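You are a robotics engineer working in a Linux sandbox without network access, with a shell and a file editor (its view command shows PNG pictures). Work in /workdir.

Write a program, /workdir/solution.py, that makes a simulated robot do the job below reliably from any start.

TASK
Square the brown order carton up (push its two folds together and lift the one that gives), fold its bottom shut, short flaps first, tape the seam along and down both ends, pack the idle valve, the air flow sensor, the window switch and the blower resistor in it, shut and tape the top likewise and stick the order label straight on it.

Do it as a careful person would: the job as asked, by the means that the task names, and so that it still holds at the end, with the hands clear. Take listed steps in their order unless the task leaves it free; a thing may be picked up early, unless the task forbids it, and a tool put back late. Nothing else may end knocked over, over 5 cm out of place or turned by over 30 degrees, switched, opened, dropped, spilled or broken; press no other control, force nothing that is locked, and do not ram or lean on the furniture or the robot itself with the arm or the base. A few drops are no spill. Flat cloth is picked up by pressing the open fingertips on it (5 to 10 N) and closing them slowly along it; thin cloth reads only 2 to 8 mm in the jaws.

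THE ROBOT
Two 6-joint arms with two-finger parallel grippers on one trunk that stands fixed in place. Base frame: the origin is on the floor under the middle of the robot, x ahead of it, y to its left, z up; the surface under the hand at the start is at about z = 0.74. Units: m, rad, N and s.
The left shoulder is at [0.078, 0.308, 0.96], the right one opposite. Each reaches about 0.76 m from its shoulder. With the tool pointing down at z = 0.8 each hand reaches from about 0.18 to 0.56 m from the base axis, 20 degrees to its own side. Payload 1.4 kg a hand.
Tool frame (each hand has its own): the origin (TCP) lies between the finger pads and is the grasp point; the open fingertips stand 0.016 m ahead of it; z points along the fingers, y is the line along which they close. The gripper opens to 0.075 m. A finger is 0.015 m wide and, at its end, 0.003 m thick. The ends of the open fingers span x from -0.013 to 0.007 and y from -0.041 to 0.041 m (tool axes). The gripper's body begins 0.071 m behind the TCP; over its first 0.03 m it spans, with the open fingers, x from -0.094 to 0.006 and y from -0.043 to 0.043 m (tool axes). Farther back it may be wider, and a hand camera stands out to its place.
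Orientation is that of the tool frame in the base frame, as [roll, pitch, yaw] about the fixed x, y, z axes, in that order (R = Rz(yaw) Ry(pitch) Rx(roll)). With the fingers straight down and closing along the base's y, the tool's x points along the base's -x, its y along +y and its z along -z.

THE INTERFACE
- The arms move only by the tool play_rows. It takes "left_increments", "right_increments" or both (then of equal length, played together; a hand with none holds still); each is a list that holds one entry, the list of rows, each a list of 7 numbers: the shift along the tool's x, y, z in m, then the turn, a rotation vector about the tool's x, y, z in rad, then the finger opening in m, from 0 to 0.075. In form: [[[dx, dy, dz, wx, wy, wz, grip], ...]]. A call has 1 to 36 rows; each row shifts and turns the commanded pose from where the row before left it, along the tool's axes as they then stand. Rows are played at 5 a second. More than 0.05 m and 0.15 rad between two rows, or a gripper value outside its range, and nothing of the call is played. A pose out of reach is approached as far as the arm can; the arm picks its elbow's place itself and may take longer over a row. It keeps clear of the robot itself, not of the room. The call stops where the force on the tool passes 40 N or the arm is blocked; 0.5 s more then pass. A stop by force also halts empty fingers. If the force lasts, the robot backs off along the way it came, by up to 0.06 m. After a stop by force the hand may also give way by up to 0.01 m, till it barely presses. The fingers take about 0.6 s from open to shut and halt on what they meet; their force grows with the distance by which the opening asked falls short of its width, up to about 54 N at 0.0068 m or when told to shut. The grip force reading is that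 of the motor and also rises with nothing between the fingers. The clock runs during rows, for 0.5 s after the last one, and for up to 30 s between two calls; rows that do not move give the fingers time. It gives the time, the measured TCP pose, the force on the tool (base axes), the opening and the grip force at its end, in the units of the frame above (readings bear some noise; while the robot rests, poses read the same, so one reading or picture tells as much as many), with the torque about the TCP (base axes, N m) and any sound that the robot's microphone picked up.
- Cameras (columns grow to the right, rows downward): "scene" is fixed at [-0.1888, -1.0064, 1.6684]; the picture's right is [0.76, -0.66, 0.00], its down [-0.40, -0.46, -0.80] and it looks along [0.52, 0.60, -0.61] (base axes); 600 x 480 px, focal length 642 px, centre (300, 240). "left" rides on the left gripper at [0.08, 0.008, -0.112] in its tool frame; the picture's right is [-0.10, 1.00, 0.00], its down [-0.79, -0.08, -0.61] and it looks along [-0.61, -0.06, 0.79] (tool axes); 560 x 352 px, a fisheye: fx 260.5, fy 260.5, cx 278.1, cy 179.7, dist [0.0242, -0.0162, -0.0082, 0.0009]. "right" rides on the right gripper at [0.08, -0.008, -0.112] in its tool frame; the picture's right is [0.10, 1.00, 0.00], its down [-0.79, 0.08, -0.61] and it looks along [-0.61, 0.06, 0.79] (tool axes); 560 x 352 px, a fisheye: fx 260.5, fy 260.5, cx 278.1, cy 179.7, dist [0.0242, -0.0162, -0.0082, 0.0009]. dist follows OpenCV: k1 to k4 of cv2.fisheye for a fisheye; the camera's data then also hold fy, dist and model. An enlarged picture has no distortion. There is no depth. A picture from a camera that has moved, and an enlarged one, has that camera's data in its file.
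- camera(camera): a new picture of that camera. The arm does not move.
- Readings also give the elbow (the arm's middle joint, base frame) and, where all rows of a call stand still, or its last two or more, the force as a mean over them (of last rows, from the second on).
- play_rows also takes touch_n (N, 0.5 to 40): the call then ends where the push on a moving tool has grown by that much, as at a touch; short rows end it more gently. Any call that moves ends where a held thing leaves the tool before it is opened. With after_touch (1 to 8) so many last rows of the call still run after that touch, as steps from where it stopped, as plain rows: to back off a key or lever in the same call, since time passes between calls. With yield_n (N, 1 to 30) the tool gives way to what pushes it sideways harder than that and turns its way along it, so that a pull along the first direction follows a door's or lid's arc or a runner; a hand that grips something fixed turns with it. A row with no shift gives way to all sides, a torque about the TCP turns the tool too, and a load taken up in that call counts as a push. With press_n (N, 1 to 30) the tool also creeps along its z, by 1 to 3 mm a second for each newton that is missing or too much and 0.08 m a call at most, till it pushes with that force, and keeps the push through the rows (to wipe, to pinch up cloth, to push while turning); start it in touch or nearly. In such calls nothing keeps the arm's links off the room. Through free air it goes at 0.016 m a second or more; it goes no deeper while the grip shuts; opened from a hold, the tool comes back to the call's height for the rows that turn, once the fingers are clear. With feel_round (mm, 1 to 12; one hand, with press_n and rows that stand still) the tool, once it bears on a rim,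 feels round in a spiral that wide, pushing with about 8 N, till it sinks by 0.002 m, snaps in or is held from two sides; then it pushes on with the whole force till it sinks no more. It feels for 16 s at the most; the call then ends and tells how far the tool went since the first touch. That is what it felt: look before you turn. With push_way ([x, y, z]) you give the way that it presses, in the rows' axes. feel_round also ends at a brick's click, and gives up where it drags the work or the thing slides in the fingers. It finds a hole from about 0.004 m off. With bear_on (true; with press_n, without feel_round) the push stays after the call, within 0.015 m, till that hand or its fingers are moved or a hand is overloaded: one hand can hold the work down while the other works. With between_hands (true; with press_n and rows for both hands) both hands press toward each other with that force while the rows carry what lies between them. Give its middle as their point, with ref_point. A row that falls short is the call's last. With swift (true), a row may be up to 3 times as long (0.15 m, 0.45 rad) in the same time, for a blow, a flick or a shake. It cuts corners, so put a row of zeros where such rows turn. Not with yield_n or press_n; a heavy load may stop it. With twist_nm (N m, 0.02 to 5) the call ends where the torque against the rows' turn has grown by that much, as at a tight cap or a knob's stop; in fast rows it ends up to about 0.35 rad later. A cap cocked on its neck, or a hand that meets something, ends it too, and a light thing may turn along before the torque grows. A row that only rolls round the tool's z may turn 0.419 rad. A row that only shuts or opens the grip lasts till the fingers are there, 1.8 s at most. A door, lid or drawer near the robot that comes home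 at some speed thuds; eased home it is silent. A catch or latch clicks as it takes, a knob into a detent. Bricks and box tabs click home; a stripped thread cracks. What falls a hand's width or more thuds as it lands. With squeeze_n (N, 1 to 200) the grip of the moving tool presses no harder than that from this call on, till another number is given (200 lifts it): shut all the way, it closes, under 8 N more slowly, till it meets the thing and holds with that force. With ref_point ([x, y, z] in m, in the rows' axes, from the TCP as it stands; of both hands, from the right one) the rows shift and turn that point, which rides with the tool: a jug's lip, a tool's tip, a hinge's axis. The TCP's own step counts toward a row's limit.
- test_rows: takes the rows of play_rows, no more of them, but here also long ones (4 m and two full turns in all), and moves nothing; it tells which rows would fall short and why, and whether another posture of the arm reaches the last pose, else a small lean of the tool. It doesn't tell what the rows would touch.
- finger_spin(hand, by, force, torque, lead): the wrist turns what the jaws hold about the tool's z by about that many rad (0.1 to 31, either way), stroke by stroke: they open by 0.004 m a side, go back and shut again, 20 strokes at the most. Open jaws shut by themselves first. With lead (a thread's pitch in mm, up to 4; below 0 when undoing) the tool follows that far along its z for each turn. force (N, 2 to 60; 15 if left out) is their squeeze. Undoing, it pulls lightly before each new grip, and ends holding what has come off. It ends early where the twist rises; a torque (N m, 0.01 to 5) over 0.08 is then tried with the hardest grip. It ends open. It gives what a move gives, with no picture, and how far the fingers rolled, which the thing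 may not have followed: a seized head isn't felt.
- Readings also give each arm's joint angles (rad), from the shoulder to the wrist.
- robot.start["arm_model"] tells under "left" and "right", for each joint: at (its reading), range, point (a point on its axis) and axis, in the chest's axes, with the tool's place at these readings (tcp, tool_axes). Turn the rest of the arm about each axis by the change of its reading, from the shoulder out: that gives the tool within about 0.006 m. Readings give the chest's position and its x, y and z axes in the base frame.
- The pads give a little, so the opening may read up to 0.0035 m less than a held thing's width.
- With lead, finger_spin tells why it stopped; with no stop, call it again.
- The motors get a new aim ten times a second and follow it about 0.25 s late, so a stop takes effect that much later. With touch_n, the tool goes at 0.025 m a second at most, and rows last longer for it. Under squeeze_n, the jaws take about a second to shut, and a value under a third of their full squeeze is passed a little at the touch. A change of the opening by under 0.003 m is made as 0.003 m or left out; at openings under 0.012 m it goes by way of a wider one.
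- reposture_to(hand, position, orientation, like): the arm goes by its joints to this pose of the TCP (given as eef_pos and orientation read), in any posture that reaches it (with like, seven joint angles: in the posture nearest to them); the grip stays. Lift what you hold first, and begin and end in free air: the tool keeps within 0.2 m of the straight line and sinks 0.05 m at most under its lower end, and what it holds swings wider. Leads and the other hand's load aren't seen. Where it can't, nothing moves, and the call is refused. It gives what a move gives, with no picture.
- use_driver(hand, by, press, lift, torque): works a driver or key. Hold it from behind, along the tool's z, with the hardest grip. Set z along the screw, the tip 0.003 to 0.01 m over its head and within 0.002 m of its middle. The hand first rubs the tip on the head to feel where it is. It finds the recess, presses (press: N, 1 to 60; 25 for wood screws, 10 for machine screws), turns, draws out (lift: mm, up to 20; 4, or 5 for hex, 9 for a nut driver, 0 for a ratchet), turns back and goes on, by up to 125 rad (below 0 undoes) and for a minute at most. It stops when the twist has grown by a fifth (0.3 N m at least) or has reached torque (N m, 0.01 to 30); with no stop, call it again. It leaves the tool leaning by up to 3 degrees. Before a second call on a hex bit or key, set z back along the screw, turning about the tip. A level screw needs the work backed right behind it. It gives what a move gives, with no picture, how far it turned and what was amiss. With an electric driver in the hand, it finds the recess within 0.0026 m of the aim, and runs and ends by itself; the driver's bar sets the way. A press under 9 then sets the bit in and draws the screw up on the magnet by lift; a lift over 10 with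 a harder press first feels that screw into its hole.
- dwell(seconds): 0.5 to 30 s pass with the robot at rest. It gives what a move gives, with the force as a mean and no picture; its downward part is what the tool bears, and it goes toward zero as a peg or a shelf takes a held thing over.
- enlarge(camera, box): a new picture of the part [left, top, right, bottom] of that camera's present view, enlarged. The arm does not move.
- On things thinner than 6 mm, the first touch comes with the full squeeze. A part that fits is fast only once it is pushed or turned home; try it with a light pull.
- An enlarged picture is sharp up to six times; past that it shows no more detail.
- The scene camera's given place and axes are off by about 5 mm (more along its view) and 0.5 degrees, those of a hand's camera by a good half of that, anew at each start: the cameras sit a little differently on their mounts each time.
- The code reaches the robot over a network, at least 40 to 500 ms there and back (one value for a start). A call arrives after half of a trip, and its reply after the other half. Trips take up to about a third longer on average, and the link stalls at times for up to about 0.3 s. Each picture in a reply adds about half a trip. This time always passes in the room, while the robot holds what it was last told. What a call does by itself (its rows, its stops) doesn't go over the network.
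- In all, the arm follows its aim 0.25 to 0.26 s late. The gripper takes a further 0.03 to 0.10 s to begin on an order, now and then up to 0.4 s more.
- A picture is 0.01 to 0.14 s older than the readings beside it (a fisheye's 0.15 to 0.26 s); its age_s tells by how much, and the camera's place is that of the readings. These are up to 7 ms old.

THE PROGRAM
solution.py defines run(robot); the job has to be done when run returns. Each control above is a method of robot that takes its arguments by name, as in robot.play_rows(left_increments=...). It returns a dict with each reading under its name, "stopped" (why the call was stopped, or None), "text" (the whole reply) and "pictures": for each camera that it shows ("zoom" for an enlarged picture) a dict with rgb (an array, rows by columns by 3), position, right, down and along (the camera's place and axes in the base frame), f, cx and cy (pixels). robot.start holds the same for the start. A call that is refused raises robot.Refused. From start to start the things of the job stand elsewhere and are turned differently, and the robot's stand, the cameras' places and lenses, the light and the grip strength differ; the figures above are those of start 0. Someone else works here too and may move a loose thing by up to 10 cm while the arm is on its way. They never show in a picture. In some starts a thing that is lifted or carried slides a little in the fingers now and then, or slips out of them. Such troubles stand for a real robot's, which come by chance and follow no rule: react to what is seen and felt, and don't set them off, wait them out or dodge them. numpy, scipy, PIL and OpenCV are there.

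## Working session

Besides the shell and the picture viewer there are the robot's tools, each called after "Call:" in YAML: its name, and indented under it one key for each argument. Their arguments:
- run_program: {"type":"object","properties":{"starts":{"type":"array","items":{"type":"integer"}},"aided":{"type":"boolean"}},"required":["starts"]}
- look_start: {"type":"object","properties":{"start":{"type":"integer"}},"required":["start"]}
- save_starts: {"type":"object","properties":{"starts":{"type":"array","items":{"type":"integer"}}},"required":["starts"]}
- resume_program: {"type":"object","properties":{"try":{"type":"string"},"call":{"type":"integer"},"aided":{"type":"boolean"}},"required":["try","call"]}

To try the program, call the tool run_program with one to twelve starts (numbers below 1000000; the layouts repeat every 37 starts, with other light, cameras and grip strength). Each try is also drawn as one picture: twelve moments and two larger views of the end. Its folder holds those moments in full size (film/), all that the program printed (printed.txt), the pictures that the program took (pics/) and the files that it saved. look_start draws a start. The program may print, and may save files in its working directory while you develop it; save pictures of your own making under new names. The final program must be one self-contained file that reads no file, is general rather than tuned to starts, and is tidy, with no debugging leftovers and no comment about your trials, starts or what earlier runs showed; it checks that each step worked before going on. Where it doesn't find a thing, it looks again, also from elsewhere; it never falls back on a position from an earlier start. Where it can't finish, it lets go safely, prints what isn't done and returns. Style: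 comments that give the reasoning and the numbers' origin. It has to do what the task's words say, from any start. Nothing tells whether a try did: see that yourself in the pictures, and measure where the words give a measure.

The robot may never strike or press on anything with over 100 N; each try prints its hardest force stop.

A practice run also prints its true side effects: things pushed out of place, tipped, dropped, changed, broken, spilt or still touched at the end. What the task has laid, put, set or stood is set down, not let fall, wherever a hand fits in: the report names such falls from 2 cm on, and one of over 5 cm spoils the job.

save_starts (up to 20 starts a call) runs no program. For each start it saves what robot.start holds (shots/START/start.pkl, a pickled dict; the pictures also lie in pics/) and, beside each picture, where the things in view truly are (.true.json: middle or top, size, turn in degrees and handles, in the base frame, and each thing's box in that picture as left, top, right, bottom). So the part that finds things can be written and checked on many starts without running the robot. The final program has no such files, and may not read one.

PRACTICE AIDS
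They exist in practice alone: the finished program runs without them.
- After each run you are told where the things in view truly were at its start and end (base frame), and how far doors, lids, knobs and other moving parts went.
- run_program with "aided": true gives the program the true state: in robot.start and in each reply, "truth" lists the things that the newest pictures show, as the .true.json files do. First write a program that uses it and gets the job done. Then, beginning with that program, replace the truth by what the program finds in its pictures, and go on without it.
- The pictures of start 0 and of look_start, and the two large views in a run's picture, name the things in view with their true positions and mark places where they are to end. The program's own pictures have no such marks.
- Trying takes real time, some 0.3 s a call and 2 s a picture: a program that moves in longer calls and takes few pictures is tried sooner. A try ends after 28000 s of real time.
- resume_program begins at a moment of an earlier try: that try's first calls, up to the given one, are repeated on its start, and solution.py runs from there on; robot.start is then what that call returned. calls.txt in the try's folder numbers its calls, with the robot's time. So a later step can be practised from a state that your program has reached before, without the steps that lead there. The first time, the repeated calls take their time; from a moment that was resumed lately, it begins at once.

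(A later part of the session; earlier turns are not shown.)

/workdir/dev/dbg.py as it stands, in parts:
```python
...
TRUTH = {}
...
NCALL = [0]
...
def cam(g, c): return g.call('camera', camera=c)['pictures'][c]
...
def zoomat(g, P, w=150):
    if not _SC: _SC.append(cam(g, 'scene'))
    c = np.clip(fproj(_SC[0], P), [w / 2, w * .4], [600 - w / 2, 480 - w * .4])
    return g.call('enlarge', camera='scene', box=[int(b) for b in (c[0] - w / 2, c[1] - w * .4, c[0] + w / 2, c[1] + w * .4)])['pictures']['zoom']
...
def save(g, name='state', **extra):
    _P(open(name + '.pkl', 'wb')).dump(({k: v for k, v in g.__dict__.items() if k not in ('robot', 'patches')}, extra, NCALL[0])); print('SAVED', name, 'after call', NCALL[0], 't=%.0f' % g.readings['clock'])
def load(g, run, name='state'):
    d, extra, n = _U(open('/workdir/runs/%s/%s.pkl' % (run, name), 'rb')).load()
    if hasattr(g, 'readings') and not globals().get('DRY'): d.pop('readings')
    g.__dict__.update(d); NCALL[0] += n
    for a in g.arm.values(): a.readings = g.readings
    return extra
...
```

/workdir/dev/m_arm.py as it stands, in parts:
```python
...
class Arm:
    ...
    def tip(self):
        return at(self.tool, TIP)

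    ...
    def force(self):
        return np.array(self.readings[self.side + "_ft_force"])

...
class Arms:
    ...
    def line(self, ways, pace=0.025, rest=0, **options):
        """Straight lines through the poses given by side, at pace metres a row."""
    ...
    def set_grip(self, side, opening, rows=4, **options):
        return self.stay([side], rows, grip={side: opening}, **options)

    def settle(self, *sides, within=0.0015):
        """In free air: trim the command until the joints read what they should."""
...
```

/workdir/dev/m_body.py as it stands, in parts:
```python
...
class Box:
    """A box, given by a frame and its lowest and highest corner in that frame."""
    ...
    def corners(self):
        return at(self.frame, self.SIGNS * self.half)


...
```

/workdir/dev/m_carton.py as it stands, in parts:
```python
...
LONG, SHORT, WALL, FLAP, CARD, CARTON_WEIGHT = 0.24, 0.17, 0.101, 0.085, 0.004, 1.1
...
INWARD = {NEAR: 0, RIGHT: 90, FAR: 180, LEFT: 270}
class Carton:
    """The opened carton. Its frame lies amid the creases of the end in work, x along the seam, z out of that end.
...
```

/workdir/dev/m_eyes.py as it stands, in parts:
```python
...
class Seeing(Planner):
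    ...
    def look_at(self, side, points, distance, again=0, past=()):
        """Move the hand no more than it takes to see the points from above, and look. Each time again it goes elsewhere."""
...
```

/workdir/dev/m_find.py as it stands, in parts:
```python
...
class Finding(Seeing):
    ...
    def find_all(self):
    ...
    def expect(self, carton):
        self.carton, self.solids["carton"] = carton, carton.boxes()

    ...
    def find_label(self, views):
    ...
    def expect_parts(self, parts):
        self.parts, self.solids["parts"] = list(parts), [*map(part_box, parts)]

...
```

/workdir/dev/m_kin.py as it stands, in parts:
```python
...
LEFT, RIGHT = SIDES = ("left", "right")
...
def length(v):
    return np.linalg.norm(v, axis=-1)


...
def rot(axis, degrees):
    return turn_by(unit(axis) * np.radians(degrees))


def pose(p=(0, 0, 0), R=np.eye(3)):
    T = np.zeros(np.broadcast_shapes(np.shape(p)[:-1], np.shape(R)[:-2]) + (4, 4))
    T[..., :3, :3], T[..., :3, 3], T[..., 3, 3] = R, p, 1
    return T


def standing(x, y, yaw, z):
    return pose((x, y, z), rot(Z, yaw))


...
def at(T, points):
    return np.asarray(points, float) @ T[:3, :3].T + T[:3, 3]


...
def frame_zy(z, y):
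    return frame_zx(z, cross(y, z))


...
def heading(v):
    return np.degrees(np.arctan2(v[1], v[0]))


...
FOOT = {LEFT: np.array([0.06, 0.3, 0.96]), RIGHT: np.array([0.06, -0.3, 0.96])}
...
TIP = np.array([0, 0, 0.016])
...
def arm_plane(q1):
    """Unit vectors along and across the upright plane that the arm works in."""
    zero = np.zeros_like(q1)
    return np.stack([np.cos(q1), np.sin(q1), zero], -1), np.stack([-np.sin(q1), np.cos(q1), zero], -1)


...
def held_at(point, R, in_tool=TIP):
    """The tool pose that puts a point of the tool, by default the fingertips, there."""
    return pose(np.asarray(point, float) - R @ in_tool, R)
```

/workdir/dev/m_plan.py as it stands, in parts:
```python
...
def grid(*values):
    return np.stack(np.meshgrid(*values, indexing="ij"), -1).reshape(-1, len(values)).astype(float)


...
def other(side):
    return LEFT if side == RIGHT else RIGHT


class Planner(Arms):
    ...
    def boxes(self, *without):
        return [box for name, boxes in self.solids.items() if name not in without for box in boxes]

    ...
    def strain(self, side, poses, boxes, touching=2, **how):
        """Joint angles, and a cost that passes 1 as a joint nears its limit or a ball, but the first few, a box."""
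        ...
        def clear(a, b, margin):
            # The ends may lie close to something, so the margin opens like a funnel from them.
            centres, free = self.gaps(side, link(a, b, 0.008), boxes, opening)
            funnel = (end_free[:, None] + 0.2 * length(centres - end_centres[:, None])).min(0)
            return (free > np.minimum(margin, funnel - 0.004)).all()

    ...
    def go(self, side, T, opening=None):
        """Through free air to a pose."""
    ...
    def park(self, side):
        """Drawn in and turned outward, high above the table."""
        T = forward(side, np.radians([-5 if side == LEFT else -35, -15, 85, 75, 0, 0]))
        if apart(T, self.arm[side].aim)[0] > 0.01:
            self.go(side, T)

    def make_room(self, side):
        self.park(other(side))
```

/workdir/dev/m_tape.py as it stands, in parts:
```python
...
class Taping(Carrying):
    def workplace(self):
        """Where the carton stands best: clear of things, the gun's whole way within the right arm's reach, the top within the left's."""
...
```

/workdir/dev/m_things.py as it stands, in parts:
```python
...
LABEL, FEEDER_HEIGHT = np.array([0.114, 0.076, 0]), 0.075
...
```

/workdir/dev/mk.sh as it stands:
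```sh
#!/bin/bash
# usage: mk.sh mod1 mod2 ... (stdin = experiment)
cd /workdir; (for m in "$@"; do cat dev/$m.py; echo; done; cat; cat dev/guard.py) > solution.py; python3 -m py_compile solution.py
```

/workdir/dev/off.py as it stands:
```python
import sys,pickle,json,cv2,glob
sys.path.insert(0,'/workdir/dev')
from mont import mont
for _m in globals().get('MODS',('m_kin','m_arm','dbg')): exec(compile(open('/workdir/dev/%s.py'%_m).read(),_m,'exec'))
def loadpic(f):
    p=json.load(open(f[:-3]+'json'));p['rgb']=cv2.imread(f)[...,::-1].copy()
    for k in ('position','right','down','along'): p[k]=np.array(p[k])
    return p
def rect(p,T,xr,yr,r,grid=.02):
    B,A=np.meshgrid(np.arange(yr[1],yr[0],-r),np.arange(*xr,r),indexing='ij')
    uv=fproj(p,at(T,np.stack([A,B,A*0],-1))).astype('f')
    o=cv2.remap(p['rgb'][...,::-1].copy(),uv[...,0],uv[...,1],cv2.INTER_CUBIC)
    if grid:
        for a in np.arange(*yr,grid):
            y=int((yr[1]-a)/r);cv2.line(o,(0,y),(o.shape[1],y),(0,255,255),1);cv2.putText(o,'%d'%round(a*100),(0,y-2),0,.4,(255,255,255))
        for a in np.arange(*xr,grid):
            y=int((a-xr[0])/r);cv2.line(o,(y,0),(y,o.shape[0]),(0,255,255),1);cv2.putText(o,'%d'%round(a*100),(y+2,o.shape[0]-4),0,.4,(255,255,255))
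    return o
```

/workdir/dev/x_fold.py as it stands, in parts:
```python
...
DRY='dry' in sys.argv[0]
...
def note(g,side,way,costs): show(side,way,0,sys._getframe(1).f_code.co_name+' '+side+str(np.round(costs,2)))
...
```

```bash
cd /workdir && cat dev/dbg.py dev/x_fold.py dev/guard.py
```

```text
import pickle, time
np.set_printoptions(precision=4, suppress=True, linewidth=200)
TRUTH = {}
_call0 = Arms.call
NCALL = [0]
def _take(r):
    for t in r.get('truth', []): TRUTH[t['name'].replace('brown order carton ', '')] = t
def _call(self, control, **a):
    r = _call0(self, control, **a); NCALL[0] += 1
    _take(r)
    if control in ('play_rows', 'dwell'):
        for l in r['text'].split('\n'):
            if l.strip() and not l.startswith(('clock', 'left_', 'right_', 'chest', 'left joints', 'right joints', 'truth', 'stops so far')): print('   >> [%d]' % NCALL[0], l[:200])
    return r
Arms.call = _call
_init0 = Arms.__init__
def _init(self, robot):
    _take(robot.start)
    if 'left_eef_pos' not in robot.start: robot.start.update(robot.dwell(seconds=.5)); NCALL[0] += 1
    _init0(self, robot)
Arms.__init__ = _init
def rep(g, h, tag=''):
    a = g.arm[h]; m = a.tool; c = a.aim
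    print(tag, h, 'err', ((at(m, a.push_at) - at(c, a.push_at)) @ (g.carton.frame[:3,:3] if hasattr(g,'carton') else np.eye(3)) * 1000).round(), 'F', a.force, 'gap', a.gap)
def cam(g, c): return g.call('camera', camera=c)['pictures'][c]
def fproj(p, P):
    d = np.asarray(P) - p['position']; x, y, z = d @ p['right'], d @ p['down'], d @ p['along']
    if p.get('model') != 'fisheye': return np.stack([x / z * p['f'] + p['cx'], y / z * p['f'] + p['cy']], -1)
    r = np.hypot(x, y) + 1e-12; t = np.arctan2(r, z); k = p['dist']
    t = t * (1 + k[0] * t**2 + k[1] * t**4 + k[2] * t**6 + k[3] * t**8)
    return np.stack([x / r * t * p['f'] + p['cx'], y / r * t * p['fy'] + p['cy']], -1)
_SC = []
def zoomat(g, P, w=150):
    if not _SC: _SC.append(cam(g, 'scene'))
    c = np.clip(fproj(_SC[0], P), [w / 2, w * .4], [600 - w / 2, 480 - w * .4])
    return g.call('enlarge', camera='scene', box=[int(b) for b in (c[0] - w / 2, c[1] - w * .4, c[0] + w / 2, c[1] + w * .4)])['pictures']['zoom']
def hzoom(g, h, P, w=200):
    c = np.clip(fproj(cam(g, h), P), [w / 2, w * .4], [560 - w / 2, 352 - w * .4])
    return g.call('enlarge', camera=h, box=[int(b) for b in (c[0] - w / 2, c[1] - w * .4, c[0] + w / 2, c[1] + w * .4)])['pictures']['zoom']
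def angles(g, c='scene'):
    TRUTH.clear(); cam(g, c)
    short = lambda k: ''.join(w[0] for w in k.split())
    t = TRUTH.get('inside', {})
    print('   t=%.1f' % g.readings['clock'], ' '.join('%s=%.0f' % (short(k), t['now']) for k, t in sorted(TRUTH.items(), key=lambda x: x[0].split()[::-1]) if 'now' in t and abs(t['now'])>2.5 and 'wall' not in k), t.get('top'), t.get('yaw'))
class _P(pickle.Pickler):
    def persistent_id(self, o):
        if isinstance(o, type) and o.__module__ == Arms.__module__: return o.__name__
class _U(pickle.Unpickler):
    def persistent_load(self, n): return globals()[n]
def save(g, name='state', **extra):
    _P(open(name + '.pkl', 'wb')).dump(({k: v for k, v in g.__dict__.items() if k not in ('robot', 'patches')}, extra, NCALL[0])); print('SAVED', name, 'after call', NCALL[0], 't=%.0f' % g.readings['clock'])
def load(g, run, name='state'):
    d, extra, n = _U(open('/workdir/runs/%s/%s.pkl' % (run, name), 'rb')).load()
    if hasattr(g, 'readings') and not globals().get('DRY'): d.pop('readings')
    g.__dict__.update(d); NCALL[0] += n
    for a in g.arm.values(): a.readings = g.readings
    return extra
def box_true(g,guess=None):
    """box frame from the truth of whatever is in view: origin mid walls, x along, z bottom->top"""
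    TRUTH.clear()
    for c in ('scene','left','right'): cam(g,c)
    short = lambda k: ''.join(w[0] for w in k.split())
    print('   t=%.1f' % g.readings['clock'], ' '.join('%s=%.0f' % (short(k), t['now']) for k, t in sorted(TRUTH.items(), key=lambda x: x[0].split()[::-1]) if 'now' in t and abs(t['now'])>2.5 and k not in ('back wall','right wall')),end='')
    return box_of(TRUTH)
def box_of(TRUTH,show=1):
    M={'left wall':None}
    A=[];B=[]
    for w,(x,y,h) in {'front':(0,.085,.0505),'back':(0,-.085,.0505),'left':(-.12,0,.0465),'right':(.12,0,.0465)}.items():
        if w+' wall' in TRUTH: A.append([x,y,0]);B.append(TRUTH[w+' wall']['centre'])
        for e,s in (('bottom',-1),('top',1)):
            k='%s %s flap'%(w,e)
            if k in TRUTH: A.append([x,y,s*h]);B.append(TRUTH[k]['pivot'])
    A=np.array(A,float);B=np.array(B)
    if len(A)<3: return None
    R=Rotation.align_vectors(B-B.mean(0),A-A.mean(0))[0].as_matrix();T=pose(B.mean(0)-R@A.mean(0),R)
    show and print('  box',T[:3,3].round(3),'yaw %.1f'%heading(T[:3,0]),'z',T[:3,2].round(2))
    return T
def dumpviews(views,name):
    pickle.dump([{k:v for k,v in w.__dict__.items() if k in ('name','rgb','frame','focal','centre','radii','hidden','joints')} for w in views],open(name+'.pkl','wb'))
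def loadviews(f):
    out=[]
    for d in pickle.load(open(f,'rb')):
        v=object.__new__(View); v.__dict__.update(d); v.all_rays=np.float32(v.rays(np.indices(v.rgb.shape[:2])[::-1].transpose(1,2,0))); v.read_colours(); out.append(v)
    return out
def overlay(v,solids,k=2,col=(0,255,0),o=None):
    if o is None: o=cv2.resize(v.rgb[...,::-1],None,fx=k,fy=k,interpolation=cv2.INTER_CUBIC)
    for c in solids:
        c=c.corners() if hasattr(c,'half') else c
        E=[(i,i|j) for i in range(8) for j in (1,2,4) if not i&j] if len(c)==8 else [(i,(i+2)%len(c)) for i in range(len(c))]
        for i,j in E: cv2.polylines(o,[np.int32(((v.project(np.linspace(c[i],c[j],12))+.5)*k-.5)*16)],False,col,1,cv2.LINE_AA,4)
    return o
def crop(o,v,P,w,k=2):
    c=v.project(P)*k; return cv2.getRectSubPix(o,(w,w),(float(c[0]),float(c[1])))
import sys
DRY='dry' in sys.argv[0]
def say(*a,**k): print(*a,file=sys.stderr if DRY else sys.stdout,**k)
def show(side,way,w,tag=''):
    say(tag,[tuple(int(v) for v in np.degrees([np.pi-q[1:4].sum(),q[4],q[5]]).round()) for q in inverse(side,np.array(way))[0]])
def why(g,side,way,boxes,opening=None):
    out=[]
    for k,T in enumerate(way):
        q,room=inverse(side,T); c,r=body_balls(side,q,g.arm[side].grip if opening is None else opening,g.arm[side].load)
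        bx=boxes[k] if isinstance(boxes[0],list) else boxes
        D=np.array([b.distance(c)-r for b in bx]+[g.gaps(side,q,[],opening)[1]])[:,2:]; i,j=np.unravel_index(D.argmin(),D.shape)
        out.append('room %.2f box%d ball%d %.0f'%(room,i,j+2,1000*D.min()))
    say(' | '.join(out))
def note(g,side,way,costs): show(side,way,0,sys._getframe(1).f_code.co_name+' '+side+str(np.round(costs,2)))
TRACE=True
def trace(g,side,tag,short=0):
    if TRACE:
        a=g.arm[side]; print('  ',side[0],tag,'err',((at(a.tool,a.push_at)-at(a.aim,a.push_at))*1000).round(),a.force.round(),end=''); None if short else angles(g) if TRACE>1 else print()
def truth_line():
    short = lambda k: ''.join(w[0] for w in k.split())
    return ' '.join('%s=%.0f' % (short(k), t['now']) for k, t in sorted(TRUTH.items(), key=lambda x: x[0].split()[::-1]) if 'now' in t and abs(t['now'])>2.5 and k not in ('back wall','right wall') and not ('bottom' in k and abs(t['now']-90)<1.5))
def seen(g,views,c,match):
    B=box_of(TRUTH,0)
    print('  seen [%d] t=%.0f match %.3f'%(NCALL[0],g.readings['clock'],match),c.middle.round(3),'yaw %.1f shear %.1f'%(heading(c.frame[:3,0]),c.shear),'moved',((c.middle-g.carton.middle)*1000).round()[:2],'| true',truth_line(),*([] if B is None else [((c.middle-B[:3,3])*1000).round(),wrap(heading(c.frame[:3,0])-heading(B[:3,0]),180).round(1)])); TRUTH.clear()
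    cv2.imwrite('seen%04d.jpg'%NCALL[0],np.hstack([overlay(v,c.boxes(),1) for v in views]))
def seen_gun(g,views,match):
    t=TRUTH.get('red tape gun'); print('  gun match %.2f'%match,g.gun[:3,3].round(3),*([((g.gun[:3,3]-t['centre'])*1000).round(),round(wrap(heading(g.gun[:3,0])-t['yaw']),1)] if t else []))
    if len(views)<5: cv2.imwrite('seen%04d.jpg'%NCALL[0],np.hstack([overlay(v,[at(g.gun,s) for s in GUN_SHAPE],1) for v in views]))
def gun_error(g):
    if DRY: return
    a=g.arm[RIGHT]; G=a.tool@inv(g.gun_hold); TRUTH.clear(); cam(g,'scene'); t=TRUTH.get('red tape gun'); C=g.carton.frame
    print('  [%d] gap %.4f roller'%(NCALL[0],a.gap),(at(inv(C)@G,ROLLER)*1000).round(),'F',(a.force@C[:3,:3]).round(),'gun-true',((G[:3,3]-t['centre'])*1000).round() if t else None,truth_line(),end=''); box_of(TRUTH) is None and print()
    zoomat(g,at(G,ROLLER),150)

NAMES=('idle valve','air flow sensor','window switch','blower resistor')
def seen_parts(g,views,found):
    print('  parts [%d]'%NCALL[0],' | '.join('%.3f %.3f y%d m%.2f'%(*p[:2,3],wrap(heading(p[:3,0]),180),m) for p,m in found))
    if len(views)<5: cv2.imwrite('part%04d.jpg'%NCALL[0],np.hstack([overlay(v,[part_box(p,PART) for p,m in found],1) for v in views]))
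def parts_true(g):
    if DRY: return
    print('   true',' | '.join('%s %s y%d t%d'%(n[0],(at(inv(g.carton.frame),TRUTH[n]['centre'])*1000).round(),wrap(TRUTH[n]['yaw']-heading(g.carton.frame[:3,0]),180),TRUTH[n].get('tilt',0)) for n in NAMES if n in TRUTH))
import os as _os, sys as _sys, threading as _th
def _kill():
    print('WATCHDOG'); _sys.stdout.flush(); _os._exit(3)
_t = _th.Timer(float(globals().get('LIMIT', 900)), _kill); _t.daemon = True; _t.start()
```

```bash
cd /workdir && cat dev/m_tape.py dev/m_shove.py; ls tmp/*sheet* runs/*/sheet* 2>/dev/null | head
```

```text
# ------------------------------------------------------------------ taping

ROLLING = 7.0                                 # N; the tape takes from about 4 N on


def gun_grip(slant, rolled=False, along=-0.052):
    """The tool in the gun's frame: on the handle, slant degrees to it, and if rolled with the camera towards the nose."""
    return pose((along, HANDLE_Y, -0.003), frame_zy(rot(Y, slant) @ X, -Y if rolled else Y))


def gun_at(along, height, lean):
    """The gun in the carton's frame, its roller over the seam, its handle leaning towards the near end."""
    R = frame_zx(-Y, rot(Y, -lean) @ -Z)
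    return held_at((along, 0, height), R, ROLLER)


# Where the roller goes, as place along the seam, height over it and the handle's lean: up the far end,
# along the seam and down the near end. There the handle has to lean over, or the roll would meet the carton.
OFF_WALL, OFF_TOP = LONG / 2 + CARD + ROLLER_RADIUS, CARD / 2 + ROLLER_RADIUS
UP = [(OFF_WALL, -0.05, 0), (OFF_WALL, -0.012, 5)]
ALONG = [(0.112, OFF_TOP, 15), (0.04, OFF_TOP, 20), (-0.03, OFF_TOP, 25), (-0.115, OFF_TOP, 40)]
DOWN = [(-OFF_WALL, -0.014, 52), (-OFF_WALL, -0.07, 52)]
CUT = [(-OFF_WALL - 0.0015 * k, -0.07, lean) for k, lean in enumerate((42, 36, 31, 27))]
TAPING_GRIP = gun_grip(75, True)
PLAIN_GRIPS = np.array([gun_grip(slant, False, along) for along in (-0.052, -0.085, -0.12) for slant in (75, 90, 60, 45, 32)])


def gun_load(grip):
    return np.c_[at(inv(grip), GUN_BALLS[:, :3]), GUN_BALLS[:, 3]]


class Taping(Carrying):

    def workplace(self):
        """Where the carton stands best: clear of things, the gun's whole way within the right arm's reach, the top within the left's."""
        places, room = self.places(range(-80, -19, 5))
        shoulder = np.linalg.inv(places) @ (*FOOT[LEFT], 1)
        # The left arm has to pass the gun on the seam's left, so the seam points about at its shoulder.
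        costs = over(0.07 - room, 0.035) + over(length(shoulder[:, :2]) - 0.58, 0.07) + over(-shoulder[:, 1], 0.06)
        boxes = self.boxes("carton", "gun")
        for along, height, lean in DOWN + UP + ALONG + CUT[-1:] + [(0.16, -0.05, 0), (0.14, 0.025, 12), (-0.15, 0.025, 52)]:
            hopeful = costs < costs.min() + 30
            poses = places[hopeful] @ gun_at(along, height, lean) @ TAPING_GRIP
            costs[hopeful] += self.strain(RIGHT, poses, boxes, opening=0.022, alone=True, load=gun_load(TAPING_GRIP))[1] / 2
        note(self, RIGHT, [places[costs.argmin()] @ gun_at(*UP[0]) @ TAPING_GRIP], [costs.min()])
        return places[costs.argmin()]

    def look_for_gun(self):
        points = np.vstack(corners_of(gun_boxes(self.gun)))
        views = []
        for again in range(3):
            views.append(self.look_at(RIGHT, points, 0.3 + 0.05 * again, again))
            if again and self.find_gun(views):
                return
        raise Failed("the tape gun is not in sight")

    def grip_costs(self, places, grips):
        """For the gun lying in each place, how hard each grip is."""
        poses = (places[:, None] @ grips).reshape(-1, 4, 4)
        costs = [self.strain(RIGHT, pose(z * Z) @ poses, self.boxes("gun"), touching=6, opening=0.06, alone=True)[1] for z in (0, 0.05)]
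        return np.maximum(*costs).reshape(len(places), -1) + 0.07 * np.arange(len(grips))

    def shift_gun(self, place):
        costs = self.grip_costs(np.array([self.gun, place]), PLAIN_GRIPS).max(0)
        note(self, RIGHT, [self.gun @ PLAIN_GRIPS[costs.argmin()]], [costs.min()])
        self.take_gun(PLAIN_GRIPS[costs.argmin()])
        self.lay_gun(place)

    def fetch_gun(self):
        """For taping the hand has to hold the gun the other way round, which the wrist seldom allows
        where it lies. Then it is first laid down turned, well clear of the carton."""
        self.look_for_gun()
        if self.grip_costs(self.gun[None], TAPING_GRIP[None])[0, 0] > 1:
            places = all_standing(np.arange(0.3, 0.6, 0.03), np.arange(-0.72, -0.35, 0.03), range(0, 101, 10), self.gun[2, 3])
            corners = at_each(places, np.vstack(corners_of(gun_boxes(pose()))))
            costs = (self.grip_costs(places, TAPING_GRIP[None])[:, 0] + self.grip_costs(places, PLAIN_GRIPS[:1])[:, 0]
                     + over(0.02 - within(self.outline, corners).min(1), 0.03) + 2 * remoteness(places, self.gun)
                     + over(0.3 - length((corners - self.carton.middle)[..., :2]).min(1), 0.05)
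                     + over(0.05 - np.min([box.distance(corners).min(1) for box in self.boxes("gun")], 0), 0.02))
            note(self, RIGHT, [places[costs.argmin()] @ TAPING_GRIP], [costs.min()])
            self.shift_gun(places[costs.argmin()])
            self.look_for_gun()
        self.take_gun(TAPING_GRIP)

    def take_gun(self, grip):
        arm, T = self.arm[RIGHT], self.gun @ grip
        self.go(RIGHT, pose(0.05 * Z) @ T, 0.06)
        self.line({RIGHT: T}, pace=0.012)
        self.settle(RIGHT)
        self.set_grip(RIGHT, 0, 6, squeeze_n=200)
        self.gun_hold, into_tool = grip, inv(grip)
        arm.weight, arm.weight_at, arm.push_at = GUN_WEIGHT, at(into_tool, GUN_BALANCE), at(into_tool, ROLLER)
        arm.load = gun_load(grip)
        del self.solids["gun"]
        self.line({RIGHT: pose(0.03 * Z) @ T}, pace=0.012)
        gun_error(self)

    def lay_gun(self, place):
        arm, T = self.arm[RIGHT], place @ self.gun_hold
        self.go(RIGHT, pose(0.03 * Z) @ T)
        self.settle(RIGHT, within=0.004)
        self.line({RIGHT: T}, pace=0.006)
        arm.weight, arm.push_at, arm.load = 0, TIP, arm.load[:0]
        self.stay([RIGHT])
        self.set_grip(RIGHT, 0.06)
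        self.line({RIGHT: pose(0.05 * Z) @ T})
        self.gun, self.solids["gun"] = place, gun_boxes(place)

    def rolling(self, station):
        return self.carton.frame @ gun_at(*station) @ self.gun_hold

    def holding_pose(self, options, opening, stations, lift):
        boxes = self.boxes("carton") + self.carton.boxes(left=90, right=90, near=90, far=90)
        return self.beside(LEFT, options, lift, boxes, opening, [*map(self.rolling, stations)])

    def hold_flaps(self):
        """The long flaps spring back to 45 degrees. The open left hand presses them shut, one with each finger."""
        along, skew, lean, turned = grid((-0.08, -0.06, -0.04), range(-20, 21, 10), range(-30, 61, 5), (1, -1)).T
        way, lean = arm_plane(np.radians(skew)), np.radians(lean)[:, None]
        R = frame_zy(np.sin(lean) * way[0] - np.cos(lean) * Z, turned[:, None] * way[1])
        T = self.holding_pose(self.carton.frame @ held_at(along[:, None] * X + CARD / 2 * Z, R), OPEN, UP + ALONG[:2], 0.06)
        self.go(LEFT, pose(0.07 * Z) @ T, OPEN)
        self.settle(LEFT)
        self.line({LEFT: T}, pace=0.008, push={LEFT: -10 * Z})
        self.stay([LEFT], 4, push={LEFT: -16 * Z})
        self.carton.folded = dict.fromkeys(INWARD, 90)
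        self.expect(self.carton)

    def hold_beside(self):
        """The shut left hand on the left flap, near its wall."""
        spots = at(self.carton.frame, grid((-0.06, -0.02, 0.02), (0.055, 0.068), [CARD / 2]))
        options = np.concatenate([held_at(spot, attitudes(LEFT, spot, range(10, 61, 5), rolls=range(-90, 91, 30))) for spot in spots])
        T = self.holding_pose(options, 0, ALONG[1:] + DOWN + CUT[-1:], 0.025)
        self.line({LEFT: pose(0.03 * Z) @ self.arm[LEFT].aim}, pace=0.006, push={LEFT: 0 * Z})
        self.go(LEFT, pose(0.025 * Z) @ T, 0)
        self.line({LEFT: T}, pace=0.006)
        self.stay([LEFT], 5, push={LEFT: -16 * Z})

    def roll(self, stations, push):
        """Set the roller down, press it on and roll."""
        self.line({RIGHT: self.rolling(stations[0])}, pace=0.005)
        self.stay([RIGHT], 4, push={RIGHT: self.carton.frame[:3, :3] @ push})
        gun_error(self)
        self.line({RIGHT: [*map(self.rolling, stations[1:])]}, pace=0.005)
        gun_error(self)

    def swing(self, *stations):
        """Round a corner through the air, for the roller would jump off the edge."""
        self.line({RIGHT: self.rolling(stations[0])}, pace=0.003, push={RIGHT: 0 * Z})
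        self.line({RIGHT: [*map(self.rolling, stations[1:])]}, pace=0.008)

    def tape_seam(self):
        self.hold_flaps(); save(self, 'held')
        self.go(RIGHT, self.rolling((0.165, *UP[0][1:])))
        self.settle(RIGHT)
        self.roll(UP, -6 * X)
        self.swing((0.14, 0, 8), (0.138, 0.025, 12), (0.112, 0.028, 15))
        self.roll(ALONG[:2], -ROLLING * Z)
        self.hold_beside()
        self.roll(ALONG[1:], -ROLLING * Z); save(self, 'corner')
        self.swing((-0.12, 0.025, 42), (-0.145, 0.022, 52), (-0.15, -0.014, 52))
        self.roll(DOWN, 6 * X); save(self, 'down')
        self.heard = ""
        for station in CUT:
            if "snap" not in self.heard:
                self.line({RIGHT: self.rolling(station)}, pace=0.006, rest=1, push={RIGHT: 5 * self.carton.frame[:3, 0]})
                gun_error(self)
        self.taped += 1
        self.swing((-0.155, -0.06, 32), (-0.17, -0.04, 32))
        self.line({LEFT: pose(0.04 * Z) @ self.arm[LEFT].aim}, pace=0.006, push={LEFT: 0 * Z})

# ------------------------------------------------------------------ shoving the carton over the table

GYRATION = 0.135                              # about how far from its middle the carton bears on the table


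def all_standing(xs, ys, yaws, z):
    x, y, yaw = grid(xs, ys, yaws).T
    return pose(np.c_[x, y, 0 * x + z], frame_zx(Z, arm_plane(np.radians(yaw))[0]))


def at_each(frames, points):
    return points @ np.swapaxes(frames[:, :3, :3], 1, 2) + frames[:, None, :3, 3]


def hull(height, top=FLAP, half=(LONG / 2 + CARD, SHORT / 2 + CARD)):
    """Points all over a carton, in its own frame."""
    return grid(np.linspace(-1, 1, 7) * half[0], np.linspace(-1, 1, 5) * half[1], np.linspace(-height, top, 4))


def remoteness(frames, goal):
    """About how far the corners of cartons lie from the goal's. Half a turn changes nothing."""
    return length(frames[..., :2, 3] - goal[:2, 3]) + 0.15 * np.arccos(np.abs(frames[..., :3, 0] @ goal[:3, 0]).clip(0, 1))


class Shoving(Finding):

    def room_round(self, frames, points, overhang=0.02):
        """How clear of the other things and of the table's edge these points would be in each frame."""
        points = at_each(frames, points)
        return np.min([box.distance(points) for box in self.boxes("carton")] + [within(self.outline, points) + overhang], (0, 2))

    def plan_shove(self, side, edge, inward, depth, moves):
        """The pose in which the shut fingers reach that deep past a point of an upper edge, and its cost."""
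        R = attitudes(side, edge, range(-30, 61, 10), range(-60, 61, 15), range(-100, 101, 25))
        R = R[(rise(R, -inward) > -35) & (rise(R, Z) > 15)]
        tips, ridges = (ends @ np.swapaxes(R, 1, 2) for ends in (RIDGE_START, RIDGE_WAY))
        lowest = tips[..., 2].min(1, keepdims=True)
        under = np.concatenate([tips, tips + ridges * ((lowest + depth - tips[..., 2]) / ridges[..., 2]).clip(0)[..., None]], 1)
        foremost = under[np.arange(len(R)), (under @ inward).argmax(1)]
        options = pose(edge - np.c_[foremost[:, :2], lowest + depth], R)
        return self.easiest(side, options, [pose(-0.018 * inward), *moves], self.boxes("carton"), over(10 - rise(R, -inward), 45),
                            touching=4, opening=0, alone=True)

    def shove(self, frame, size, goal):
        """One push with a fingertip towards the goal, chosen with a second one in mind. frame lies amid the top;
        size is half the length, half the width and the height. Gives the frame that should result."""
        half, depth, pushes = np.array([*size[:2], 0]), min(size[2], 0.03), []
        for turn, aside in product(INWARD.values(), np.linspace(-0.8, 0.8, 5)):
            inward, along = rot(Z, turn).T[:2]
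            spot = (aside * along - inward) * half
            # With dry friction it slides along the push and turns by the push's leverage.
            step = pose(0.005 * inward, turn_by(0.005 * cross(spot, inward) / GYRATION ** 2))
            where = at(frame, spot), frame[:3, :3] @ inward, depth
            cost, side = min((self.plan_shove(side, *where, [])[1], side) for side in SIDES)
            pushes += [(cost, side, where, np.array([np.linalg.matrix_power(step, k) for k in range(0, count, 2)])) for count in range(3, 20, 2)]
        ease, steps = np.array([push[0] for push in pushes]) / 100, np.array([push[3][-1] for push in pushes])
        first = remoteness(frame @ steps, goal)
        second = (remoteness((frame @ steps)[:, None] @ steps, goal) + ease + 0.015).min(1)
        points = hull(size[2], 0, half)
        wanted = min(0.03, self.room_round(frame[None], points, 0.05)[0])
        costs = 0.25 * first + np.minimum(first, second) + over(wanted - self.room_round(frame @ steps, points, 0.05), 0.08)
        plans = []
        for k in np.argsort(costs + ease)[:12]:
            _, side, where, way = pushes[k]
            moves = frame @ way @ inv(frame)
            T, cost = self.plan_shove(side, *where, moves[-1:])
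            plans.append((costs[k] + cost / 100, side, where[1], T, moves, cost))
        _, side, inward, T, moves, cost = min(plans, key=lambda plan: plan[0])
        note(self, side, [T], [cost, 1000 + 1000 * remoteness(frame, goal), 1000 + 1000 * remoteness(moves[-1] @ frame, goal)])
        off = pose(-0.018 * inward) @ T
        self.make_room(side)
        self.go(side, pose(0.03 * Z) @ off, 0)
        self.line({side: off}, pace=0.008, push={side: -Z * (depth == size[2])})
        self.line({side: list(moves @ T)}, pace=0.008)
        self.line({side: [moves[-1] @ off, pose(0.03 * Z) @ moves[-1] @ off]}, pace=0.012, push={side: 0 * Z})
        return moves[-1] @ frame
```

```bash
cd /workdir && cat dev/dry.py dev/stubs.py; sed -n 1,40p tmp/c1.py; python3 - <<'E'
import json,glob
import numpy as np
for s in range(37):
    T={}
    for f in glob.glob(f'shots/{s}/pics/*.true.json'):
        d=json.load(open(f))
        for t in (d if isinstance(d,list) else d.get('things',[])): T[t['name']]=t
    l=T.get('order label')
    if l:
        if s==1: print(l, T.get('label feeder'))
        print(s,np.round(l['centre'],2)[:2],round(l['yaw']),end=' | ')
E
```

```text
"""dry.py [starts|all] [-v]: run solution.py on a purely kinematic robot with perception stubbed"""
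import os; os.environ['OMP_NUM_THREADS']=os.environ['OPENBLAS_NUM_THREADS']='1'
import pickle,sys,io,contextlib,traceback,time,copy,signal,multiprocessing as mp
src=open('/workdir/solution.py').read(); src=src[:src.index('import os as _os')] if 'import os as _os' in src else src
exec(compile(src,'/workdir/solution.py','exec'))
W=_U(open('/workdir/dev/worlds.pkl','rb')).load()
LOG=[];CLOCK=[0]
def call(self,control,**a):
    CLOCK[0]+=a.get('seconds',0)+.3+sum([.5+.2*len(a[k][0]) for k in a if k.endswith('increments')][:1]); self.readings['clock']=CLOCK[0]
    for h,arm in self.arm.items():
        T=forward(h,arm.q-arm.unread(arm.q)); self.readings[h+'_eef_pos']=T[:3,3]; self.readings[h+'_orientation']=Rotation.from_matrix(T[:3,:3]).as_euler('xyz'); self.readings[h+'_finger_gap']=arm.grip
    return dict(self.readings,stopped=None,text='heard: rip, rip',pictures=dict(self.robot.start['pictures'],zoom=self.robot.start['pictures']['scene']))
Arms.call=call; save=lambda g,name='',**k:LOG.append('[%s]'%name); TRACE=0
trace=rep=angles=zoomat=hzoom=lambda *a,**k:None
def note(g,side,way,costs): LOG.append('%s%s %.1f'%(sys._getframe(1).f_code.co_name[:6],side[0].upper(),min(costs)))
play0=Arms.play
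def play(self,paths,**k):
    for h,p in paths.items():
        q,m=inverse(h,forward(h,np.array(p)))
        if m.min()<.0: LOG.append('LOW(%s %s %.2f)'%([f.name for f in traceback.extract_stack() if f.name not in ('play','line','stay','go')][-1],h[0],m.min()))
    return play0(self,paths,**k)
Arms.play=play
exec(open('/workdir/dev/stubs.py').read())
def one(s):
    class Fake:
        start=pickle.load(open('/workdir/shots/%d/start.pkl'%s,'rb')); world=copy.deepcopy(W[s])
        class Refused(Exception): pass
    LOG.clear();CLOCK[0]=41;t=time.time();out=io.StringIO();signal.signal(signal.SIGALRM,lambda *a:1/0);signal.alarm(500)
    try:
        with contextlib.redirect_stdout(out): run(Fake())
        end='ok'
    except Failed as e: end='FAILED '+str(e)+' in '+'>'.join(f.name for f in traceback.extract_tb(e.__traceback__)[2:])
    except Exception: end=traceback.format_exc()[-700:]
    signal.alarm(0)
    log=LOG if '-v' in sys.argv else [l for l in LOG if not l.split()[-1].replace('.','').replace('-','').isdigit() and l[0]!='[' or l[0]!='[' and float(l.split()[-1])>float(os.environ.get('OVER',2))]
    return '%d: %s => %s (sim %.0f cpu %.0f)'%(s,', '.join(log),end,CLOCK[0],time.time()-t)+('\n'+out.getvalue() if '-p' in sys.argv else '')
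if __name__=='__main__':
    a=[x for x in sys.argv[1:] if x[0]!='-']; starts=range(37) if a==['all'] else [int(x) for x in a] or [12]
    with mp.Pool(2) as p:
        for r in p.imap(one,starts): print(r,flush=True)
def _find_all(self):
    self.__dict__.update(self.robot.world); self.eye=W['eye']; self.on_table=within(self.outline,GROUND)>.004
    for h,q in zip(SIDES,TOUR[-1]): self.arm[h].q=q.copy(); self.arm[h].grip=0; self.arm[h].sent=forward(h,q)
    self.wait(.5); self.expect_parts([pose((*b.frame[:2,3],self.table),b.frame[:3,:3]) for b in self.solids['parts']])
Finding.find_all=_find_all
class NoView:
    def hide_boxes(self,*a,**k): pass
Finding.look=lambda self,side:NoView()
Finding.fit_part=lambda self,v,guess,t=0:(guess,1)
seen_parts=lambda *a:None
def _find_carton(self,shear=0,**k): self.carton.folded.update(k); self.expect(self.carton); self.view_carton(0)
Finding.find_carton=_find_carton
Finding.find_gun=lambda self,views:True
import os; os.environ['OMP_NUM_THREADS']='1'
MODS=open('dev/mods').read().split();exec(open('dev/off.py').read())
import copy
W=_U(open('dev/worlds.pkl','rb')).load()
def world(s):
    class F: start=pickle.load(open('shots/%d/start.pkl'%s,'rb'))
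    g=Packing(F()); g.__dict__.update(copy.deepcopy(W[s])); return g
if __name__=='__main__':
  for s in range(37):
    g=world(s); flat=g.flat
    c=Carton(flat @ pose((0, -WALL / 2, (SHORT + CARD) / 2), rot(X, 90)), WALL + FLAP); g.expect(c)
    edge=max(SIDES,key=lambda e:c.crease(e)[2,3])
    holds=grid((-.04,0,.04),range(-70,71,5),(1,-1)); out=[]
    for lean in (0,-10,-20):
        r=[]
        for side in SIDES:
            T=astride(holds,c,edge,0,lean,FLAP-.028)
            cost=np.maximum(g.strain(side,T,g.boxes('carton')+c.boxes(**{edge:180}),opening=.04,alone=True)[1],g.strain(side,pose(.04*c.frame[:3,2])@T,g.boxes('carton'),opening=.04,alone=True)[1]); k=cost.argmin()
            r.append((round(cost[k],1),side[0],int((cost<1).sum()),int(holds[k,1])))
        out.append('%.1f %s n%d t%d'%min(r))
    print(s,c.middle[:2].round(2),round(heading(flat[:3,0])),' | '.join(out))
0 [ 0.75 -0.08] -99 | {'name': 'order label', 'centre': [0.618, 0.024, 0.816], 'size': [0.076, 0.114, 0.0], 'yaw': -92.0, 'tilt': 0, 'foot_top_z': [0.815, 0.817], 'box': [98, 259, 147, 294]} None
1 [0.62 0.02] -92 | 2 [0.56 0.06] -86 | 3 [ 0.64 -0.15] -105 | 4 [ 0.66 -0.15] -102 | 5 [ 0.67 -0.11] -68 | 6 [ 0.57 -0.02] -127 | 7 [ 0.75 -0.05] -101 | 8 [0.64 0.  ] -91 | 9 [0.58 0.2 ] -95 | 10 [0.61 0.08] -59 | 11 [0.58 0.15] -54 | 12 [0.57 0.28] -80 | 13 [0.65 0.15] -90 | 14 [ 0.57 -0.13] -73 | 15 [0.72 0.21] -45 | 16 [ 0.7  -0.19] -105 | 17 [0.46 0.34] -104 | 18 [ 0.7  -0.08] -94 | 19 [0.62 0.14] -74 | 20 [0.73 0.02] -127 | 21 [0.58 0.06] -90 | 22 [0.62 0.08] -79 | 23 [0.6 0.2] -74 | 24 [ 0.7  -0.01] -88 | 25 [ 0.74 -0.05] -129 | 26 [0.57 0.21] -86 | 27 [0.63 0.21] -85 | 28 [ 0.73 -0.01] -108 | 29 [0.76 0.04] -128 | 30 [0.57 0.31] -73 | 31 [0.59 0.02] -110 | 32 [ 0.57 -0.14] -95 | 33 [ 0.59 -0.06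] -89 | 34 [0.65 0.08] -104 | 35 [0.7  0.04] -66 | 36 [ 0.63 -0.07] -54 | 
```

```bash
cd /workdir && cat > dev/m_label.py <<'E'

# ------------------------------------------------------------------ the label

TAB = 0.018                                   # how much of its free end, which stands 0.024 out of the feeder, the jaws take


def label_grips(holds, bend):
    """The tool in the label's frame, the tab bent up by that angle. holds: place along the tab, turn on it and which way round."""
    spot, turn, rolled = holds.T
    way = arm_plane(np.radians(turn))[0]
    tab = pose((TAB - LABEL[0] / 2) * X, rot(Y, bend))
    return tab @ held_at(spot[:, None] * Y - 0.007 * np.abs(way[:, 1:2]) * X, frame_zy(way, rolled[:, None] * Z))


def label_places(carton):
    """Amid either long flap, either way round, as the sheet shows it."""
    return np.array([carton @ standing(0, y, yaw, CARD / 2) for y in (FLAP / 2, -FLAP / 2) for yaw in (0, 180)])


class Labelling(Packing):

    def look_for_label(self):
        points = Box(self.label, -LABEL / 2, LABEL / 2).corners()
        side = min(SIDES, key=lambda side: length(points[0] - FOOT[side]))
        self.make_room(side)
        self.find_label([self.look_at(side, points, 0.25, again) for again in range(2)])

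    def label_costs(self, side, labels, holds, bends, boxes):
        """For each label and hold the best pose, and its cost."""
        poses = np.array([labels[:, None] @ label_grips(holds, bend) for bend in bends])
        costs = np.max([self.strain(side, pose(z * Z) @ poses, boxes, touching=10, opening=0.02, alone=True)[1] for z in (0.01, 0.06)], 0)
        costs += (np.array(bends)[:, None, None] / 40) ** 2
        return np.take_along_axis(poses, costs.argmin(0)[None, ..., None, None], 0)[0], costs.min(0)

    def plan_label(self):
        holds, plans = grid((-0.02, 0, 0.02), range(-45, 46, 15), (1, -1)), []
        places = label_places(self.carton.frame)
        for side in SIDES:
            takes, taking = self.label_costs(side, self.label[None], holds, (10, 20, 30, 40), self.boxes())
            lays, laying = self.label_costs(side, places, holds, (25, 35, 45), self.boxes())
            costs = taking + laying + 15 * np.abs(holds[:, 0]) + (holds[:, 1] / 50) ** 2
            place, hold = np.unravel_index(costs.argmin(), costs.shape)
            plans.append((costs.min(), side, takes[0, hold], lays[place, hold], places[place]))
            note(self, side, [takes[0, hold], lays[place, hold]], [costs.min(), 1000 + taking[0, hold], *(1000 + holds[hold]), 1000 + place])
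        return min(plans, key=lambda plan: plan[0])

    def take_label(self, side, T):
        ahead = self.label[:3, 0]
        self.make_room(side)
        self.go(side, pose(-0.03 * ahead) @ T, 0.04)
        self.line({side: T}, pace=0.008)
        self.settle(side)
        label_true(self, side)
        self.set_grip(side, 0, 6, squeeze_n=200)
        label_true(self, side)
        for k in (1, 2, 3, 4):
            self.line({side: pose(k * (0.004 * ahead + 0.02 * Z)) @ T}, pace=0.004)
            label_true(self, side)
E
cat >> dev/x_fold.py <<'E'
def label_true(g,side):
    if DRY: return
    a=g.arm[side]; TRUTH.clear(); cam(g,'scene'); t=TRUTH.get('order label',{}); f=TRUTH.get('label feeder',{})
    print('  [%d] gap %.4f tip'%(NCALL[0],a.gap),a.tip.round(3),'err',((a.tip-at(a.aim,TIP))*1000).round(),'F',a.force.round(),'label',t.get('centre'),t.get('yaw'),'tilt',t.get('tilt'),t.get('foot_top_z'),t.get('size'),'feeder',f.get('centre'))
    zoomat(g,t.get('centre',a.tip),110)
E
sed -i 's/m_pack /m_pack m_label /' dev/mods; cat dev/mods
cat > tmp/run.py <<'E'
def run(robot):
    global TRACE
    TRACE=not DRY
    g=Labelling(robot)
    try:
        if DRY:
            g.find_all(); g.expect_parts([]); g.expect(Carton(pose((.45,-.2,g.table+.103)),.103)); g.park(LEFT); g.park(RIGHT); g.expect(Carton(g.workplace(),.103,0,dict.fromkeys(INWARD,90)))
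        else:
            load(g,RUN,'taped')
            g.look_for_label(); print(g.label[:3,3],heading(g.label[:3,0]))
        cost,side,take,lay,place=g.plan_label()
        g.take_label(side,take); save(g,'label',side=side,take=take,lay=lay,place=place)
        if not DRY: g.look_at(other(side),at(g.arm[side].tool,Box.SIGNS*.05+.05*Z),.25)
    except Failed as e:
        if DRY: raise
        print('FAILED',e)
RUN='073_start1'; LIMIT=1500
E
dev/mk.sh $(cat dev/mods) < tmp/run.py; timeout 550 python3 dev/dry.py all -v 2>/dev/null | cut -c1-170
```

```text
m_kin m_arm m_body m_plan m_view m_eyes m_carton m_things m_find m_shove m_erect m_fold m_carry m_tape m_pack m_label dbg x_fold
0: workplR 0.6, plan_lL 1.5, plan_lR 4.1, [label] => ok (sim 68 cpu 1)
1: workplR 0.2, plan_lL 1.1, plan_lR 1.6, [label] => ok (sim 69 cpu 1)
2: workplR 0.2, plan_lL 1.2, plan_lR 1.6, [label] => ok (sim 69 cpu 1)
3: workplR 1.0, plan_lL 1.5, plan_lR 1.5, [label] => ok (sim 69 cpu 1)
4: workplR 2.5, plan_lL 2.1, plan_lR 1.6, [label] => ok (sim 69 cpu 1)
5: workplR 0.7, plan_lL 4.4, plan_lR 4.8, [label] => ok (sim 73 cpu 2)
6: workplR 1.4, plan_lL 1.0, plan_lR 0.9, [label] => ok (sim 69 cpu 1)
7: workplR 1.3, plan_lL 1.3, plan_lR 2.1, [label] => ok (sim 68 cpu 1)
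8: workplR 0.4, plan_lL 1.3, plan_lR 1.6, [label] => ok (sim 68 cpu 1)
9: workplR 0.0, plan_lL 1.1, plan_lR 2.0, [label] => ok (sim 69 cpu 1)
10: workplR 0.1, plan_lL 2.1, plan_lR 3.9, [label] => ok (sim 69 cpu 1)
11: workplR 0.8, plan_lL 0.9, plan_lR 1.1, [label] => ok (sim 68 cpu 1)
12: workplR 0.0, plan_lL 1.0, plan_lR 1.2, [label] => ok (sim 69 cpu 1)
13: workplR 0.0, plan_lL 0.9, plan_lR 2.3, [label] => ok (sim 69 cpu 2)
14: workplR 2.1, plan_lL 5.1, plan_lR 2.9, [label] => ok (sim 69 cpu 1)
15: workplR 0.0, plan_lL 1.0, plan_lR 107.6, [label] => ok (sim 68 cpu 1)
16: workplR 0.0, plan_lL 10.3, plan_lR 1.9, [label] => ok (sim 69 cpu 1)
17: workplR 0.0, plan_lL 1.0, plan_lR 1.9, [label] => ok (sim 69 cpu 1)
18: workplR 0.3, plan_lL 1.5, plan_lR 1.6, [label] => ok (sim 68 cpu 1)
19: workplR 0.2, plan_lL 0.9, plan_lR 1.1, [label] => ok (sim 69 cpu 1)
20: workplR 0.0, plan_lL 0.9, plan_lR 9.8, [label] => ok (sim 68 cpu 1)
21: workplR 1.5, plan_lL 1.2, plan_lR 1.6, [label] => ok (sim 69 cpu 1)
22: workplR 0.0, plan_lL 1.4, plan_lR 1.6, [label] => ok (sim 69 cpu 1)
23: workplR 0.0, plan_lL 1.1, plan_lR 1.5, [label] => ok (sim 69 cpu 1)
24: workplR 1.1, plan_lL 1.5, plan_lR 1.6, [label] => ok (sim 67 cpu 1)
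25: workplR 1.4, plan_lL 0.9, plan_lR 4.8, [label] => ok (sim 68 cpu 1)
26: workplR 0.0, plan_lL 1.0, plan_lR 1.0, [label] => ok (sim 70 cpu 1)
27: workplR 0.1, plan_lL 1.1, plan_lR 1.5, [label] => ok (sim 69 cpu 1)
28: workplR 0.2, plan_lL 0.9, plan_lR 1.8, [label] => ok (sim 68 cpu 1)
29: workplR 0.0, plan_lL 0.9, plan_lR 5.1, [label] => ok (sim 68 cpu 1)
30: workplR 0.0, plan_lL 1.1, plan_lR 3.5, [label] => ok (sim 69 cpu 2)
31: workplR 0.7, plan_lL 0.9, plan_lR 1.1, [label] => ok (sim 69 cpu 1)
32: workplR 1.9, plan_lL 1.3, plan_lR 1.7, [label] => ok (sim 69 cpu 1)
33: workplR 1.3, plan_lL 1.2, plan_lR 1.6, [label] => ok (sim 69 cpu 1)
34: workplR 0.0, plan_lL 0.9, plan_lR 2.3, [label] => ok (sim 69 cpu 1)
35: workplR 0.0, plan_lL 1.9, plan_lR 2.1, [label] => ok (sim 68 cpu 1)
36: workplR 0.6, plan_lL 5.4, plan_lR 3.9, [label] => ok (sim 73 cpu 1)
```

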